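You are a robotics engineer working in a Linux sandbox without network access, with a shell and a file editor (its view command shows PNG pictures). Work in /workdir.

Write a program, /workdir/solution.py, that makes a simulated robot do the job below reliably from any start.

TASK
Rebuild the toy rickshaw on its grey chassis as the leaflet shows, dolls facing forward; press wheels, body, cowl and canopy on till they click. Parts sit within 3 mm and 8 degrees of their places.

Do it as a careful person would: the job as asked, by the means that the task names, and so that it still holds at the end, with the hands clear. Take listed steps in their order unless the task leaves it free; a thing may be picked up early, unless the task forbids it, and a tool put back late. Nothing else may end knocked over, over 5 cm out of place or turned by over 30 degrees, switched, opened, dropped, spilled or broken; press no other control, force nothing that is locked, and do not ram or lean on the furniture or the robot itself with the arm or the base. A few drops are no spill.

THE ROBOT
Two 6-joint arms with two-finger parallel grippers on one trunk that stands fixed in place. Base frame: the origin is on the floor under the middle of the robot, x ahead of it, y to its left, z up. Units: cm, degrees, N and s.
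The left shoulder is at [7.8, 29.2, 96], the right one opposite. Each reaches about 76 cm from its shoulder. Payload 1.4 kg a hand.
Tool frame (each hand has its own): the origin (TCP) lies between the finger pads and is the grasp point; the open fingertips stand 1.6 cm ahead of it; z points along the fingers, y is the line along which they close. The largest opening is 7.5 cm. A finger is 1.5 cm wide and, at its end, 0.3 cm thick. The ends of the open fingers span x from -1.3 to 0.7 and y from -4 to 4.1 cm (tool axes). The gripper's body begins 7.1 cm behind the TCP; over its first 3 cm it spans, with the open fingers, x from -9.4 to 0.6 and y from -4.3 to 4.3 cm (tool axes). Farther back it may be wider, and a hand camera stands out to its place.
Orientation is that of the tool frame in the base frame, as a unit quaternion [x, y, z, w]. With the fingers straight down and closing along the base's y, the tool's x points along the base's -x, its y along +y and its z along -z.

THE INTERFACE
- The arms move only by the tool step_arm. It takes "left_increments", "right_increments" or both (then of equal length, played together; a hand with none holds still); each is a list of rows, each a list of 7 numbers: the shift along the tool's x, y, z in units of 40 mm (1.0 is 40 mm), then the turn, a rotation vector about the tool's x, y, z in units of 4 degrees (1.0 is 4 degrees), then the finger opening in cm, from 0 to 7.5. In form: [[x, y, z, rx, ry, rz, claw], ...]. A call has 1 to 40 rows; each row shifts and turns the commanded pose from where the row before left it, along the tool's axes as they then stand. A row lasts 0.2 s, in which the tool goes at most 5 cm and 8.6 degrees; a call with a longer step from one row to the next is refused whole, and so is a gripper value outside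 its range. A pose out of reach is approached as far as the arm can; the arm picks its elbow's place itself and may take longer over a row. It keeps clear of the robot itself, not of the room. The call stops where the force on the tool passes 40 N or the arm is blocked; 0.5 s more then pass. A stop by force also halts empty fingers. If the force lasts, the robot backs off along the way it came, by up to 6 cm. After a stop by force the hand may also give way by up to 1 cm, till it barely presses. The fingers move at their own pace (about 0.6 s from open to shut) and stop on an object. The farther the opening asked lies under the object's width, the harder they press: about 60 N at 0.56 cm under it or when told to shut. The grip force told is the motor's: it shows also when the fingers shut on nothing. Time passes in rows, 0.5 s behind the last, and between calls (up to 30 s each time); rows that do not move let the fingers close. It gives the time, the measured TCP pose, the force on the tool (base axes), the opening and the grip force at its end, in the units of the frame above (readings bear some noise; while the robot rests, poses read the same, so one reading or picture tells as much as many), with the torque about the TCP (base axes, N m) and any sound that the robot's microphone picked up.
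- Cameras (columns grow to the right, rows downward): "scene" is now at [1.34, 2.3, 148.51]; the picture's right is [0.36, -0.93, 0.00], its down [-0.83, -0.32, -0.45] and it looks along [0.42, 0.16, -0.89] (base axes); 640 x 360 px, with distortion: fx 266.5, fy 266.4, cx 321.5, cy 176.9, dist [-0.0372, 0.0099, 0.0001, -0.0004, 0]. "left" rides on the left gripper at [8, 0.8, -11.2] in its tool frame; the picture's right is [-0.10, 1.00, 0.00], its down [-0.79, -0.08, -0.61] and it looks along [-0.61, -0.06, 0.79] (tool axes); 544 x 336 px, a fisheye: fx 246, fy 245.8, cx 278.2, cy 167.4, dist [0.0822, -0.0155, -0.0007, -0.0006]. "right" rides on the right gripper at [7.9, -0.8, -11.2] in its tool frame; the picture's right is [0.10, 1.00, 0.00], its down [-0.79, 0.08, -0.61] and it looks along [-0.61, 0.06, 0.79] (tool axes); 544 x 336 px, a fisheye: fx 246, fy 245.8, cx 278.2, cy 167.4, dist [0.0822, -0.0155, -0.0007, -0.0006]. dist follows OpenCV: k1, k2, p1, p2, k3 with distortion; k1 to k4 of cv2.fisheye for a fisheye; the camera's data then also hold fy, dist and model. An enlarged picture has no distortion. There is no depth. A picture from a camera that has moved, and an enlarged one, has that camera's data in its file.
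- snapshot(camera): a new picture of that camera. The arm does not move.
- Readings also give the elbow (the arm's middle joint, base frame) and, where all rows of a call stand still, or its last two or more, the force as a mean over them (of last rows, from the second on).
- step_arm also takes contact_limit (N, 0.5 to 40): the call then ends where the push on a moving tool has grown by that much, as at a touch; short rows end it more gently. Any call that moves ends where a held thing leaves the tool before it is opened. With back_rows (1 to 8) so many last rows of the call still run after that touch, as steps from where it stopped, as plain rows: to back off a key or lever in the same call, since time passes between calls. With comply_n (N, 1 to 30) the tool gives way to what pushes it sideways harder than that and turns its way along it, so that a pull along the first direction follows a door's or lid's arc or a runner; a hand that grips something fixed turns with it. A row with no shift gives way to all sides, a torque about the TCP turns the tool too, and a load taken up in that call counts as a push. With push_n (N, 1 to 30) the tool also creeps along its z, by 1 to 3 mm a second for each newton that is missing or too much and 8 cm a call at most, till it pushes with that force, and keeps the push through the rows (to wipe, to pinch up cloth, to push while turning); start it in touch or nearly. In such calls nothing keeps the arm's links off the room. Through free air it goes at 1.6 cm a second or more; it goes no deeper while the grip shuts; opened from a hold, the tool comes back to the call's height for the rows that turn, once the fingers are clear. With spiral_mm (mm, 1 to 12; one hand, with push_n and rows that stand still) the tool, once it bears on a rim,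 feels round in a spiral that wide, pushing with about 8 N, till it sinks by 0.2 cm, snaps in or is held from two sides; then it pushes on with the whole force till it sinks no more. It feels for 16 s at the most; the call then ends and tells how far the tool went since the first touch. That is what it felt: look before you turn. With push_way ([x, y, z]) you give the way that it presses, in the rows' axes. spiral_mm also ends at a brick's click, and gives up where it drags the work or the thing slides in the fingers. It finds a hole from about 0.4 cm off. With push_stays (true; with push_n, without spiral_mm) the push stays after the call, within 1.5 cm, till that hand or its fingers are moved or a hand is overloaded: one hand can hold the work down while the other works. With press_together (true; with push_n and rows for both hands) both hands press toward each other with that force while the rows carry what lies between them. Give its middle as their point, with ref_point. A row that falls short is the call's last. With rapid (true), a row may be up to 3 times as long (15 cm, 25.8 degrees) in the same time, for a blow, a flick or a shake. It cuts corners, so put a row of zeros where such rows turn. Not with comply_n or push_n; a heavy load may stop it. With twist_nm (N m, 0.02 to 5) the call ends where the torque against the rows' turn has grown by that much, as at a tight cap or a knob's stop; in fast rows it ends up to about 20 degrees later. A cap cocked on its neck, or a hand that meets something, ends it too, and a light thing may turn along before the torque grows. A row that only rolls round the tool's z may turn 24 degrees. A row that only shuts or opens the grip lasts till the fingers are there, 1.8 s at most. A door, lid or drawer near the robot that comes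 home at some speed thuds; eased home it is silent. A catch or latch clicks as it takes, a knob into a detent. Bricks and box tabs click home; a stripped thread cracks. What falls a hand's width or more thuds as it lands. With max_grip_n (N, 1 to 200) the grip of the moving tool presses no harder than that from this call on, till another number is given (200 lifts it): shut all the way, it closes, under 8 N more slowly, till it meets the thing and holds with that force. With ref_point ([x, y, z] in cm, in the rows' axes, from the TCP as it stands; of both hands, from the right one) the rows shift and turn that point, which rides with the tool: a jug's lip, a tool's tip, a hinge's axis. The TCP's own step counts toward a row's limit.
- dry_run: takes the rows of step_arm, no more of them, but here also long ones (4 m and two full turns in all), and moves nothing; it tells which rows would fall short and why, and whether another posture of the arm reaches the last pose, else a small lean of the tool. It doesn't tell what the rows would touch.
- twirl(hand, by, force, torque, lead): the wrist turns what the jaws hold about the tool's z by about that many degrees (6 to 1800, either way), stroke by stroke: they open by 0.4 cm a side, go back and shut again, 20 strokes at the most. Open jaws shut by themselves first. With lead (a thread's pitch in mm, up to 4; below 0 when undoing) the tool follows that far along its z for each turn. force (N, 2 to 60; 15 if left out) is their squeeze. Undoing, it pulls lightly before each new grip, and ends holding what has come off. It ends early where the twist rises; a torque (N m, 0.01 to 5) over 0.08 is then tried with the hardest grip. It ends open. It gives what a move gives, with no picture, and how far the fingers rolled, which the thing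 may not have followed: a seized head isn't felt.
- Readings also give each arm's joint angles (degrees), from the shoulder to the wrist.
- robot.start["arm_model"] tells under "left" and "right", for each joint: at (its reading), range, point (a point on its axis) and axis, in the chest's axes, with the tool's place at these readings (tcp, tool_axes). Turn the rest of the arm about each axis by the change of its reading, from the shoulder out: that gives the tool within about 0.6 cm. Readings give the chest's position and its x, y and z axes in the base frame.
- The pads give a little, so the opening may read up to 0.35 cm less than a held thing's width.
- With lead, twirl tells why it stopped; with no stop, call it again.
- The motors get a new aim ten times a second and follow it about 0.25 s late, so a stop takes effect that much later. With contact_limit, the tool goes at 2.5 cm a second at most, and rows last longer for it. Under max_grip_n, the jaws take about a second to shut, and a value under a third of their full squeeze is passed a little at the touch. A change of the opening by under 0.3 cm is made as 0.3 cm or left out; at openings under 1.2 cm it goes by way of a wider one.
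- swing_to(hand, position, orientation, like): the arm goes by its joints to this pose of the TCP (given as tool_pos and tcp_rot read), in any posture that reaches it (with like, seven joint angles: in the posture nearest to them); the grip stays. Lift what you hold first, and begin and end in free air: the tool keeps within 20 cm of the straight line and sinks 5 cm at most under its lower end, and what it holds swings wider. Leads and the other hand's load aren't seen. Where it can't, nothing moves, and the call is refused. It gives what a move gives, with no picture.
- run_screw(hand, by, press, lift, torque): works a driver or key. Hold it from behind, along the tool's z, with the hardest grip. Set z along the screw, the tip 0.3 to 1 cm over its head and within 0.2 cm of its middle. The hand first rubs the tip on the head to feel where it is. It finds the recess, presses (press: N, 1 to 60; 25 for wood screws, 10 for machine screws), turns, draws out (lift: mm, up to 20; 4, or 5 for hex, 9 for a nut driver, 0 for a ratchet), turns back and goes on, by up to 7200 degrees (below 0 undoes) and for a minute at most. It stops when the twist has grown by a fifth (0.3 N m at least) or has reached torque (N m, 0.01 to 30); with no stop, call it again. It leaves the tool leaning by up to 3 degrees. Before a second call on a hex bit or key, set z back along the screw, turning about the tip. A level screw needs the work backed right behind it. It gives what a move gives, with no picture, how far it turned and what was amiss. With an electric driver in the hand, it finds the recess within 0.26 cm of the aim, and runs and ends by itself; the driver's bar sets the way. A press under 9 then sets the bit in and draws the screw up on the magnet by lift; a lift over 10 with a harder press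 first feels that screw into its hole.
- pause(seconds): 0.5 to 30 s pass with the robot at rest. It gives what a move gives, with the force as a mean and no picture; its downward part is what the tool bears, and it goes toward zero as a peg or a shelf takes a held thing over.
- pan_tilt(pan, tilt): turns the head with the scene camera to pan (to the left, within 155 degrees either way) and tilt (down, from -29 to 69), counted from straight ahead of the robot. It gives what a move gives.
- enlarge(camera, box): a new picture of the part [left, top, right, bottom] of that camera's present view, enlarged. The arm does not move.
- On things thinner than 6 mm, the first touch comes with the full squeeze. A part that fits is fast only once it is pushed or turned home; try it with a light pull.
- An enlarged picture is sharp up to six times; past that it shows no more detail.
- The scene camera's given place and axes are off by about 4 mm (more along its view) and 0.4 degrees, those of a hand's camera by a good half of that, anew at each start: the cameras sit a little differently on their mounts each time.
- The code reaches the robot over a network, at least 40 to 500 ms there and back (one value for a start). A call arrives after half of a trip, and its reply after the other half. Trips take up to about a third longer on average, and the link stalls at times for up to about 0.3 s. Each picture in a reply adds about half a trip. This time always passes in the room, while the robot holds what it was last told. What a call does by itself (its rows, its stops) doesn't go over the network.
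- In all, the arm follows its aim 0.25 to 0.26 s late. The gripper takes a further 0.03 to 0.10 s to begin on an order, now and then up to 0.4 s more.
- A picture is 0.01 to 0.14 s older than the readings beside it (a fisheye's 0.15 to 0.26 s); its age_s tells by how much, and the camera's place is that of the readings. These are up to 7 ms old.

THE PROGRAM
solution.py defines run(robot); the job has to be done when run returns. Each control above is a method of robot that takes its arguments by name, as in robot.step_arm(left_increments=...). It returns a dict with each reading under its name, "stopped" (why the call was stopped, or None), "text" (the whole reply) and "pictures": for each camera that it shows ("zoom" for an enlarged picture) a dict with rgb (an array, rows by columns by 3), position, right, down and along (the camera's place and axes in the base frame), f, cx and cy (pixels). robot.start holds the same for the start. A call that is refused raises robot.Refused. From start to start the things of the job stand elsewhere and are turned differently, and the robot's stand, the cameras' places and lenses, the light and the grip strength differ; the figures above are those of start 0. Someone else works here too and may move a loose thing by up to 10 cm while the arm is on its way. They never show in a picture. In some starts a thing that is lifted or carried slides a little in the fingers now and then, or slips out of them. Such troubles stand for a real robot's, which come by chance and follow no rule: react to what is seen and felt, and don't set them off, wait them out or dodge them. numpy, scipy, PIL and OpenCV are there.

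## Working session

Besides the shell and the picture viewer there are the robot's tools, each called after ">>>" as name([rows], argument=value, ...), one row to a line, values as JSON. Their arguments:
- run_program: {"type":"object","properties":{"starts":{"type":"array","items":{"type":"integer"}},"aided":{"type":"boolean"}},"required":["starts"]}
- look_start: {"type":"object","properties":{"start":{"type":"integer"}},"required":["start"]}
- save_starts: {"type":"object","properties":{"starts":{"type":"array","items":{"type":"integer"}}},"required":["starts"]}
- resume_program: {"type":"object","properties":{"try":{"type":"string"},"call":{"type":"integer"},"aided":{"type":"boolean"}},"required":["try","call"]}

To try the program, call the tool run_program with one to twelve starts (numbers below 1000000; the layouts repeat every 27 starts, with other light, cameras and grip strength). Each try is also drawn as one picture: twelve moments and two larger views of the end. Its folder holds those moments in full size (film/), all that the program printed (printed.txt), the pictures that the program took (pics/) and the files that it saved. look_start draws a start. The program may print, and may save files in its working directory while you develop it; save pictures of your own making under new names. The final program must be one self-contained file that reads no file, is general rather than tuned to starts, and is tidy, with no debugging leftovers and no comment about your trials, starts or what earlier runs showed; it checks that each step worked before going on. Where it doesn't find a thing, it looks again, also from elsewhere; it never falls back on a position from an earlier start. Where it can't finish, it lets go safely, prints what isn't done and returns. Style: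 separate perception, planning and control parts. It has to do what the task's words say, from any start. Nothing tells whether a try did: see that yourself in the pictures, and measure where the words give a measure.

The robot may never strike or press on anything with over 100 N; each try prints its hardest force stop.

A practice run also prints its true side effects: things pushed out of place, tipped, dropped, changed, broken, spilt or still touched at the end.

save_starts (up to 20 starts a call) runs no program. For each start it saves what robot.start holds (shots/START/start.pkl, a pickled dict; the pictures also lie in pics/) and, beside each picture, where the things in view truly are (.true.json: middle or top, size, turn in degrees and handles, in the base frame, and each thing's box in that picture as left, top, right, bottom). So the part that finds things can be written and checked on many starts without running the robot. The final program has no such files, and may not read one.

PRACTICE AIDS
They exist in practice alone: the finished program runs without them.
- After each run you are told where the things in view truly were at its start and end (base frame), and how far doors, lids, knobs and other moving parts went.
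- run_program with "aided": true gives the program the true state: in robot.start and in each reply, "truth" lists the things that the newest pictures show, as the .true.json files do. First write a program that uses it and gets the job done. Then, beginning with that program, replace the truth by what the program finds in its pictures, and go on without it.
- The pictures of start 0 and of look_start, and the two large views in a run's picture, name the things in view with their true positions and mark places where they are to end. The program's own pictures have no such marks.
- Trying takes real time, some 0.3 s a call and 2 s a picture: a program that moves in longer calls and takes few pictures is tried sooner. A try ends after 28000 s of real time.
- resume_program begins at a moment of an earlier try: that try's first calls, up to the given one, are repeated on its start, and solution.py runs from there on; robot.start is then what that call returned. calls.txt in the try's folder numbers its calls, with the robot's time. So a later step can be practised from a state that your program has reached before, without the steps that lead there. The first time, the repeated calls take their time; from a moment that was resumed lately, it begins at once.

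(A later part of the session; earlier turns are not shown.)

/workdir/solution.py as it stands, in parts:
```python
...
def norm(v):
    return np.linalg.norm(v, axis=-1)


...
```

>>> run_program(starts=[326,328,331,334])

```text
start 326: the program ran to its end; ended at 1057 s after 723 calls; force stops 0; side effects: none; picture: runs/088_start326/film.png
truly, at the start (base frame, cm): rickshaw chassis middle [54.4, 16.6, 75.0], turned -177.0 degrees; rear bench middle [55.1, 48.2, 76.4], turned -93.0 degrees; passenger doll middle [54.7, 40.2, 76.4], turned -93.0 degrees; driver seat middle [41.7, 2.8, 76.0], turned -91.0 degrees; driver doll middle [54.8, -3.6, 76.4], turned -3.0 degrees; handlebar middle [60.6, -10.3, 75.3], turned 164.0 degrees; toy suitcase middle [41.4, -18.3, 75.2], turned -91.0 degrees; rickshaw wheel middle [45.8, 60.2, 74.9], turned -93.0 degrees; rickshaw wheel middle [45.4, 53.2, 74.9], turned -93.0 degrees; rickshaw wheel middle [45.0, 46.3, 74.9], turned -93.0 degrees; rickshaw wheel middle [44.6, 39.3, 74.9], turned -93.0 degrees; rear body middle [55.7, 57.8, 76.0], turned -93.0 degrees; front cowl middle [51.9, 1.3, 75.7], turned -91.0 degrees; rickshaw canopy middle [49.2, -12.7, 77.6], turned 102.0 degrees; cream parts tray middle [51.0, 49.4, 74.7], turned -93.0 degrees; white parts tray middle [46.7, -8.4, 74.8], turned -91.0 degrees
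truly, at the end (base frame, cm): rickshaw chassis middle [40.0, 16.7, 76.0], turned 19.0 degrees; rear bench middle [34.7, 14.8, 79.1], turned 19.0 degrees; passenger doll middle [35.2, 15.0, 80.4], turned 19.0 degrees; driver seat middle [41.1, 17.0, 77.8], turned 19.0 degrees; driver doll middle [41.3, 17.0, 80.2], turned 20.0 degrees; handlebar middle [43.3, 17.8, 79.3], turned -161.0 degrees; toy suitcase middle [37.2, 15.6, 85.3], turned -161.0 degrees; rickshaw wheel middle [47.0, 18.1, 75.7], turned -161.0 degrees; rickshaw wheel middle [46.4, 19.9, 75.7], turned -161.0 degrees; rickshaw wheel middle [36.6, 12.2, 75.7], turned 19.0 degrees; rickshaw wheel middle [34.5, 18.0, 75.7], turned -161.0 degrees; rear body middle [36.1, 15.3, 77.8], turned 19.0 degrees; front cowl middle [45.2, 18.5, 77.5], turned 19.0 degrees; rickshaw canopy middle [38.8, 16.3, 82.1], turned 20.0 degrees; cream parts tray middle [51.0, 49.4, 74.7], turned -93.0 degrees; white parts tray middle [46.7, -8.4, 74.8], turned -91.0 degrees
The rickshaw is built.

start 328: the program ran to its end; ended at 1386 s after 899 calls; force stops 0; side effects: none; picture: runs/088_start328/film.png
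truly, at the start (base frame, cm): rickshaw chassis middle [50.2, 14.2, 75.0], turned 122.0 degrees; rear bench middle [50.6, 46.3, 76.4], turned -80.0 degrees; passenger doll middle [51.9, 38.4, 76.4], turned -80.0 degrees; driver seat middle [37.7, -0.4, 76.0], turned -90.0 degrees; driver doll middle [57.6, -12.6, 76.0], turned 25.0 degrees; handlebar middle [40.1, -23.0, 75.7], turned 132.0 degrees; toy suitcase middle [36.5, -9.4, 75.2], turned -23.0 degrees; rickshaw wheel middle [38.8, 55.9, 74.9], turned -80.0 degrees; rickshaw wheel middle [40.0, 49.0, 74.9], turned -80.0 degrees; rickshaw wheel middle [41.2, 42.1, 74.9], turned -80.0 degrees; rickshaw wheel middle [42.3, 35.2, 74.9], turned -80.0 degrees; rear body middle [49.0, 55.8, 76.0], turned -80.0 degrees; front cowl middle [47.9, -1.7, 75.7], turned -90.0 degrees; rickshaw canopy middle [48.5, -15.0, 77.6], turned 81.0 degrees; cream parts tray middle [46.3, 46.6, 74.7], turned -80.0 degrees; white parts tray middle [42.9, -11.5, 74.8], turned -90.0 degrees
truly, at the end (base frame, cm): rickshaw chassis middle [34.1, 12.1, 76.0], turned -1.0 degrees; rear bench middle [28.5, 12.3, 79.1], turned -1.0 degrees; passenger doll middle [28.9, 12.3, 80.4], turned -2.0 degrees; driver seat middle [35.2, 12.0, 77.8], turned -1.0 degrees; driver doll middle [35.3, 12.0, 80.2], turned 2.0 degrees; handlebar middle [37.5, 12.0, 79.4], turned 180.0 degrees; toy suitcase middle [31.0, 12.2, 85.3], turned -2.0 degrees; rickshaw wheel middle [41.1, 11.0, 75.7], turned 179.0 degrees; rickshaw wheel middle [41.2, 12.9, 75.7], turned -1.0 degrees; rickshaw wheel middle [29.3, 9.1, 75.7], turned -1.0 degrees; rickshaw wheel middle [29.4, 15.3, 75.7], turned 179.0 degrees; rear body middle [29.9, 12.2, 77.8], turned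 -1.0 degrees; front cowl middle [39.6, 12.0, 77.6], turned -1.0 degrees; rickshaw canopy middle [32.8, 12.1, 82.1], turned -1.0 degrees; cream parts tray middle [46.3, 46.6, 74.7], turned -80.0 degrees; white parts tray middle [42.9, -11.5, 74.8], turned -90.0 degrees
Trying to mount wheel 1: the chassis is not where it was
The rickshaw is built.

start 331: the program ran to its end; ended at 1071 s after 810 calls; force stops 0; side effects: none; picture: runs/088_start331/film.png
truly, at the start (base frame, cm): rickshaw chassis middle [39.2, 6.1, 75.0], turned 8.0 degrees; rear bench middle [55.3, 34.5, 76.4], turned -94.0 degrees; passenger doll middle [54.8, 26.5, 76.4], turned -94.0 degrees; driver seat middle [44.4, -10.3, 76.0], turned -93.0 degrees; driver doll middle [39.1, -23.0, 76.4], turned -106.0 degrees; handlebar middle [43.7, -35.7, 75.7], turned -55.0 degrees; toy suitcase middle [41.9, -28.2, 75.2], turned 96.0 degrees; rickshaw wheel middle [46.0, 46.6, 74.9], turned -94.0 degrees; rickshaw wheel middle [45.6, 39.7, 74.9], turned -94.0 degrees; rickshaw wheel middle [45.1, 32.7, 74.9], turned -94.0 degrees; rickshaw wheel middle [44.7, 25.7, 74.9], turned -94.0 degrees; rear body middle [55.9, 44.1, 76.0], turned -94.0 degrees; front cowl middle [54.5, -12.2, 75.7], turned -93.0 degrees; rickshaw canopy middle [52.9, -23.8, 77.6], turned 58.0 degrees; white parts tray middle [48.9, -21.7, 74.8], turned -93.0 degrees; cream parts tray middle [51.2, 35.8, 74.7], turned -94.0 degrees
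truly, at the end (base frame, cm): rickshaw chassis middle [40.2, 2.7, 76.0], turned 171.0 degrees; rear bench middle [45.7, 1.8, 79.1], turned 172.0 degrees; passenger doll middle [45.3, 1.9, 80.4], turned 171.0 degrees; driver seat middle [39.0, 2.9, 77.8], turned 171.0 degrees; driver doll middle [38.9, 2.9, 80.2], turned 171.0 degrees; handlebar middle [36.7, 3.2, 79.4], turned -9.0 degrees; toy suitcase middle [43.1, 2.3, 85.3], turned 171.0 degrees; rickshaw wheel middle [33.3, 4.7, 75.7], turned -9.0 degrees; rickshaw wheel middle [33.0, 2.8, 75.7], turned 171.0 degrees; rickshaw wheel middle [45.3, 5.0, 75.7], turned 171.0 degrees; rickshaw wheel middle [44.4, -1.1, 75.7], turned -9.0 degrees; rear body middle [44.3, 2.0, 77.8], turned 171.0 degrees; front cowl middle [34.7, 3.5, 77.6], turned 171.0 degrees; rickshaw canopy middle [41.5, 2.5, 82.1], turned 171.0 degrees; cream parts tray middle [51.2, 35.8, 74.7], turned -94.0 degrees; white parts tray middle [48.9, -21.7, 74.8], turned -93.0 degrees
Trying to mount wheel 3: the wheel is not where it was
The rickshaw is built.

start 334: the program ran to its end; ended at 1186 s after 765 calls; force stops 0; side effects: none; picture: runs/088_start334/film.png
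truly, at the start (base frame, cm): rickshaw chassis middle [55.3, 7.3, 75.0], turned -76.0 degrees; rear bench middle [53.2, 33.4, 76.4], turned -89.0 degrees; passenger doll middle [53.4, 25.4, 76.4], turned -89.0 degrees; driver seat middle [41.5, -12.1, 76.0], turned -85.0 degrees; driver doll middle [46.7, -19.8, 76.4], turned -64.0 degrees; handlebar middle [37.7, -25.2, 75.7], turned -130.0 degrees; toy suitcase middle [47.2, -25.7, 75.2], turned -63.0 degrees; rickshaw wheel middle [43.0, 44.7, 74.9], turned -89.0 degrees; rickshaw wheel middle [43.1, 37.7, 74.9], turned -89.0 degrees; rickshaw wheel middle [43.2, 30.7, 74.9], turned -89.0 degrees; rickshaw wheel middle [43.4, 23.7, 74.9], turned -89.0 degrees; rear body middle [53.0, 43.1, 76.0], turned -89.0 degrees; front cowl middle [51.8, -12.5, 75.7], turned -85.0 degrees; rickshaw canopy middle [56.5, -38.2, 77.5], turned -75.0 degrees; cream parts tray middle [49.0, 34.3, 74.7], turned -89.0 degrees; white parts tray middle [47.7, -22.8, 74.8], turned -85.0 degrees
truly, at the end (base frame, cm): rickshaw chassis middle [40.9, 2.6, 76.0], turned -179.0 degrees; rear bench middle [46.6, 2.8, 79.1], turned -179.0 degrees; passenger doll middle [46.3, 2.8, 80.4], turned -179.0 degrees; driver seat middle [39.8, 2.6, 77.8], turned -179.0 degrees; driver doll middle [39.7, 2.6, 80.2], turned -180.0 degrees; handlebar middle [37.5, 2.4, 79.4], turned -180.0 degrees; toy suitcase middle [43.9, 2.7, 85.3], turned 2.0 degrees; rickshaw wheel middle [33.8, 3.4, 75.7], turned 1.0 degrees; rickshaw wheel middle [33.9, 1.4, 75.7], turned -178.0 degrees; rickshaw wheel middle [45.6, 5.7, 75.7], turned -179.0 degrees; rickshaw wheel middle [45.7, -0.4, 75.7], turned -179.0 degrees; rear body middle [45.1, 2.7, 77.8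], turned -179.0 degrees; front cowl middle [35.4, 2.4, 77.6], turned -178.0 degrees; rickshaw canopy middle [42.2, 2.6, 82.1], turned -180.0 degrees; cream parts tray middle [49.0, 34.3, 74.7], turned -89.0 degrees; white parts tray middle [47.7, -22.8, 74.8], turned -85.0 degrees
The rickshaw is built.
```

```bash
cd /workdir && cat > /tmp/judge.py <<'EOF'
import numpy as np
# chassis, bench, passenger, seat, driver, handlebar, suitcase, body, cowl, canopy: x y yaw, copied from the true end states
E={399:"55.8 14.6 -157 61.0 16.7 -156 60.7 16.5 -156 54.8 14.1 -157 54.7 14.0 -156 52.6 13.3 -158 58.6 15.8 -156 59.6 16.2 -157 50.7 12.4 -157 57.0 15.0 -156",
426:"56.3 14.2 -160 61.6 16.2 -159 61.2 16.1 -159 55.3 13.8 -160 55.1 13.7 -161 53.1 13.0 -160 59.2 15.2 -160 60.2 15.6 -159 51.2 12.3 -159 57.6 14.6 -159",
312:"45.1 10.6 -179 50.8 10.8 -179 50.3 10.8 -174 43.9 10.6 -180 43.8 10.7 -179 41.6 10.6 1 48.1 10.7 -179 49.2 10.7 -179 39.6 10.5 -180 46.4 10.7 -179",
315:"35.3 9.4 -180 40.9 9.5 -180 40.6 9.4 -179 34.2 9.4 -180 34.1 9.3 -180 31.9 9.4 -1 38.4 9.4 180 39.5 9.4 -180 29.8 9.4 -179 36.6 9.4 180",
321:"40.0 2.0 -166 45.5 3.4 -167 45.1 3.3 -166 39.0 1.7 -166 38.9 1.7 -168 36.6 1.2 -169 43.0 2.8 14 44.1 3.1 -166 34.7 0.7 -166 41.3 2.4 -166",
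324:"36.0 13.6 -178 41.7 13.9 -177 41.3 13.9 -177 34.9 13.6 -177 34.7 13.6 -177 32.6 13.5 -178 39.1 13.7 3 40.1 13.7 -177 30.5 13.3 -177 37.3 13.6 -177",
326:"40.0 16.7 19 34.7 14.8 19 35.2 15.0 19 41.1 17.0 19 41.3 17.0 20 43.3 17.8 -161 37.2 15.6 -161 36.1 15.3 19 45.2 18.5 19 38.8 16.3 20",
328:"34.1 12.1 -1 28.5 12.3 -1 28.9 12.3 -2 35.2 12.0 -1 35.3 12.0 2 37.5 12.0 180 31.0 12.2 -2 29.9 12.2 -1 39.6 12.0 -1 32.8 12.1 -1",
331:"40.2 2.7 171 45.7 1.8 172 45.3 1.9 171 39.0 2.9 171 38.9 2.9 171 36.7 3.2 -9 43.1 2.3 171 44.3 2.0 171 34.7 3.5 171 41.5 2.5 171",
334:"40.9 2.6 -179 46.6 2.8 -179 46.3 2.8 -179 39.8 2.6 -179 39.7 2.6 -180 37.5 2.4 -180 43.9 2.7 2 45.1 2.7 -179 35.4 2.4 -178 42.2 2.6 -180"}
N=dict(bench=-5.7,passenger=-5.35,seat=1.1,driver=1.2,handlebar=3.4,suitcase=-3.05,body=-4.15,cowl=5.5,canopy=-1.3)
for s,v in E.items():
    v=np.array(v.split(),float).reshape(-1,3); c=v[0]; f=np.array([np.cos(np.radians(c[2])),np.sin(np.radians(c[2]))])
    d={n:10*np.linalg.norm(p[:2]-c[:2]-a*f) for (n,a),p in zip(N.items(),v[1:])}
    t={n:abs((p[2]-c[2]+m/2)%m-m/2) for n,p in zip(N,v[1:]) for m in [180 if n in('handlebar','suitcase') else 360]}
    a,b=max(d,key=d.get),max(t,key=t.get); print(s,f'worst {d[a]:.1f} mm ({a}), {t[b]:.0f} deg ({b})')
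EOF
python /tmp/judge.py; for r in runs/08[678]_start*; do cmp solution.py $r/solution.py; done; cmp solution.py /tmp/built_086.py && echo final file is the tried one; grep -n "^import\|^from" solution.py | tr '\n' ';'; echo; grep -n -i "open(\|truth\|pickle\|imwrite\|/workdir\|/tmp\|debug\|todo\|trial" solution.py; grep -n "print(" solution.py
```

```text
399 worst 1.9 mm (passenger), 1 deg (bench)
426 worst 1.5 mm (passenger), 1 deg (bench)
312 worst 1.8 mm (passenger), 5 deg (passenger)
315 worst 1.4 mm (bench), 1 deg (passenger)
321 worst 1.2 mm (body), 3 deg (handlebar)
324 worst 1.2 mm (passenger), 1 deg (bench)
326 worst 2.6 mm (passenger), 1 deg (driver)
328 worst 1.8 mm (passenger), 3 deg (driver)
331 worst 1.9 mm (passenger), 1 deg (bench)
334 worst 1.4 mm (handlebar), 1 deg (driver)
final file is the tried one
11:import functools;12:import itertools;13:from collections import Counter, namedtuple;15:import cv2;16:import numpy as np;17:from numpy.lib.stride_tricks import sliding_window_view;18:from scipy.ndimage import gaussian_filter, gaussian_filter1d, grey_dilation, maximum_filter1d;19:from scipy.sparse import csr_matrix;20:from scipy.spatial import ConvexHull, cKDTree;21:from scipy.spatial.distance import cdist;22:from scipy.spatial.transform import Rotation;
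1616:        trials = [[self.fit(picture, hand, thing, play, move=move) for hand, picture in views] for move in moves]
1617:        extents, agreements = np.transpose([[(fit.extent, fit.agreement) for fit in fits] for fits in trials])
1624:        for (hand, _), fit in zip(views, trials[best]):
3367:            print(f"Trying to {label}: {trouble}")
3381:                    print(f"Clearing the {hand.side} hand: {trouble}")
3382:        print("Not done: " + ", ".join(left) if left else "The rickshaw is built.")
```

View /workdir/runs/088_start326/film.png

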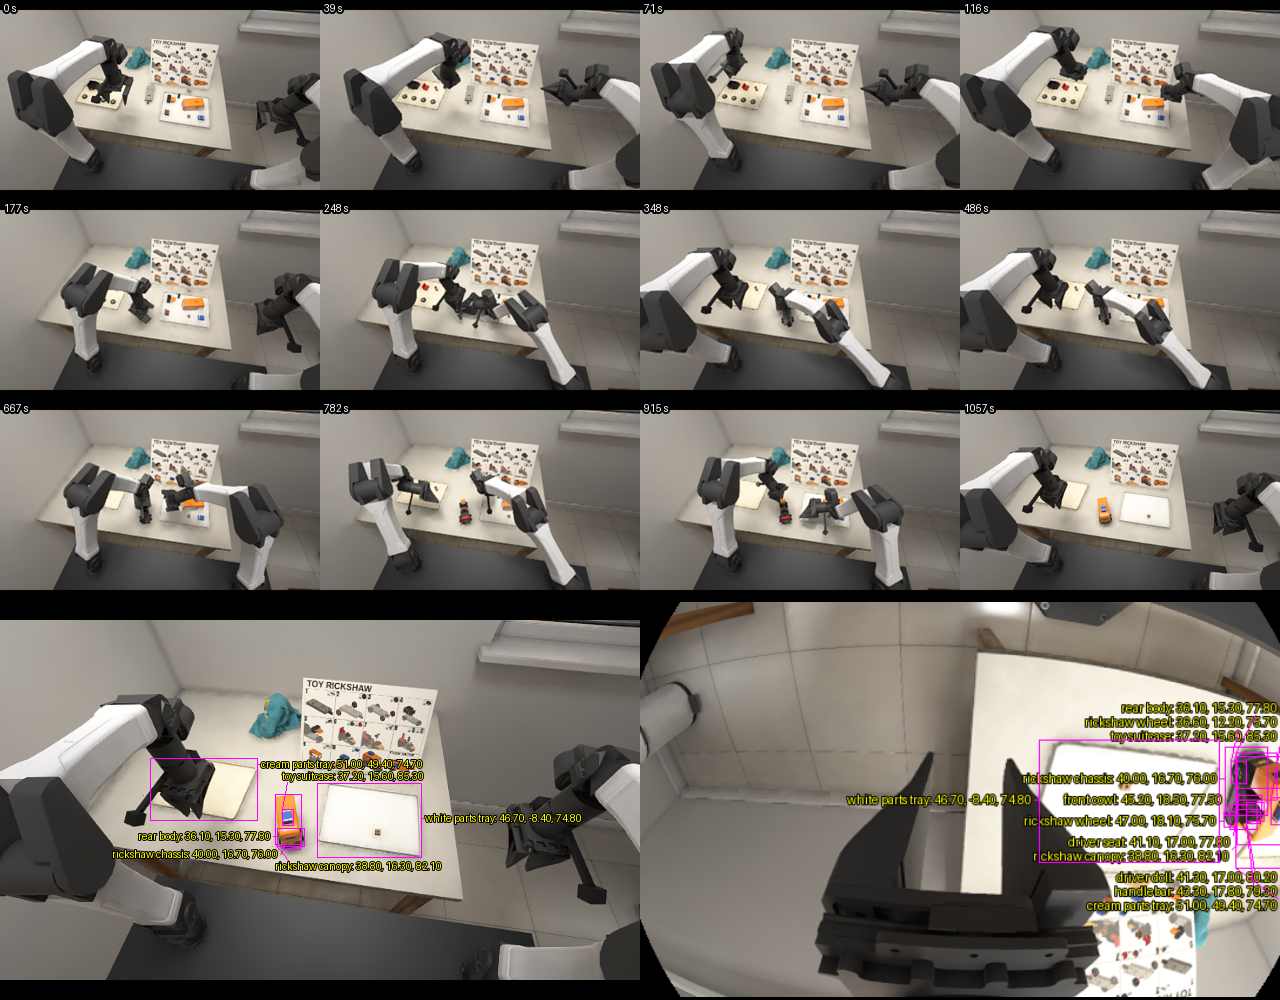

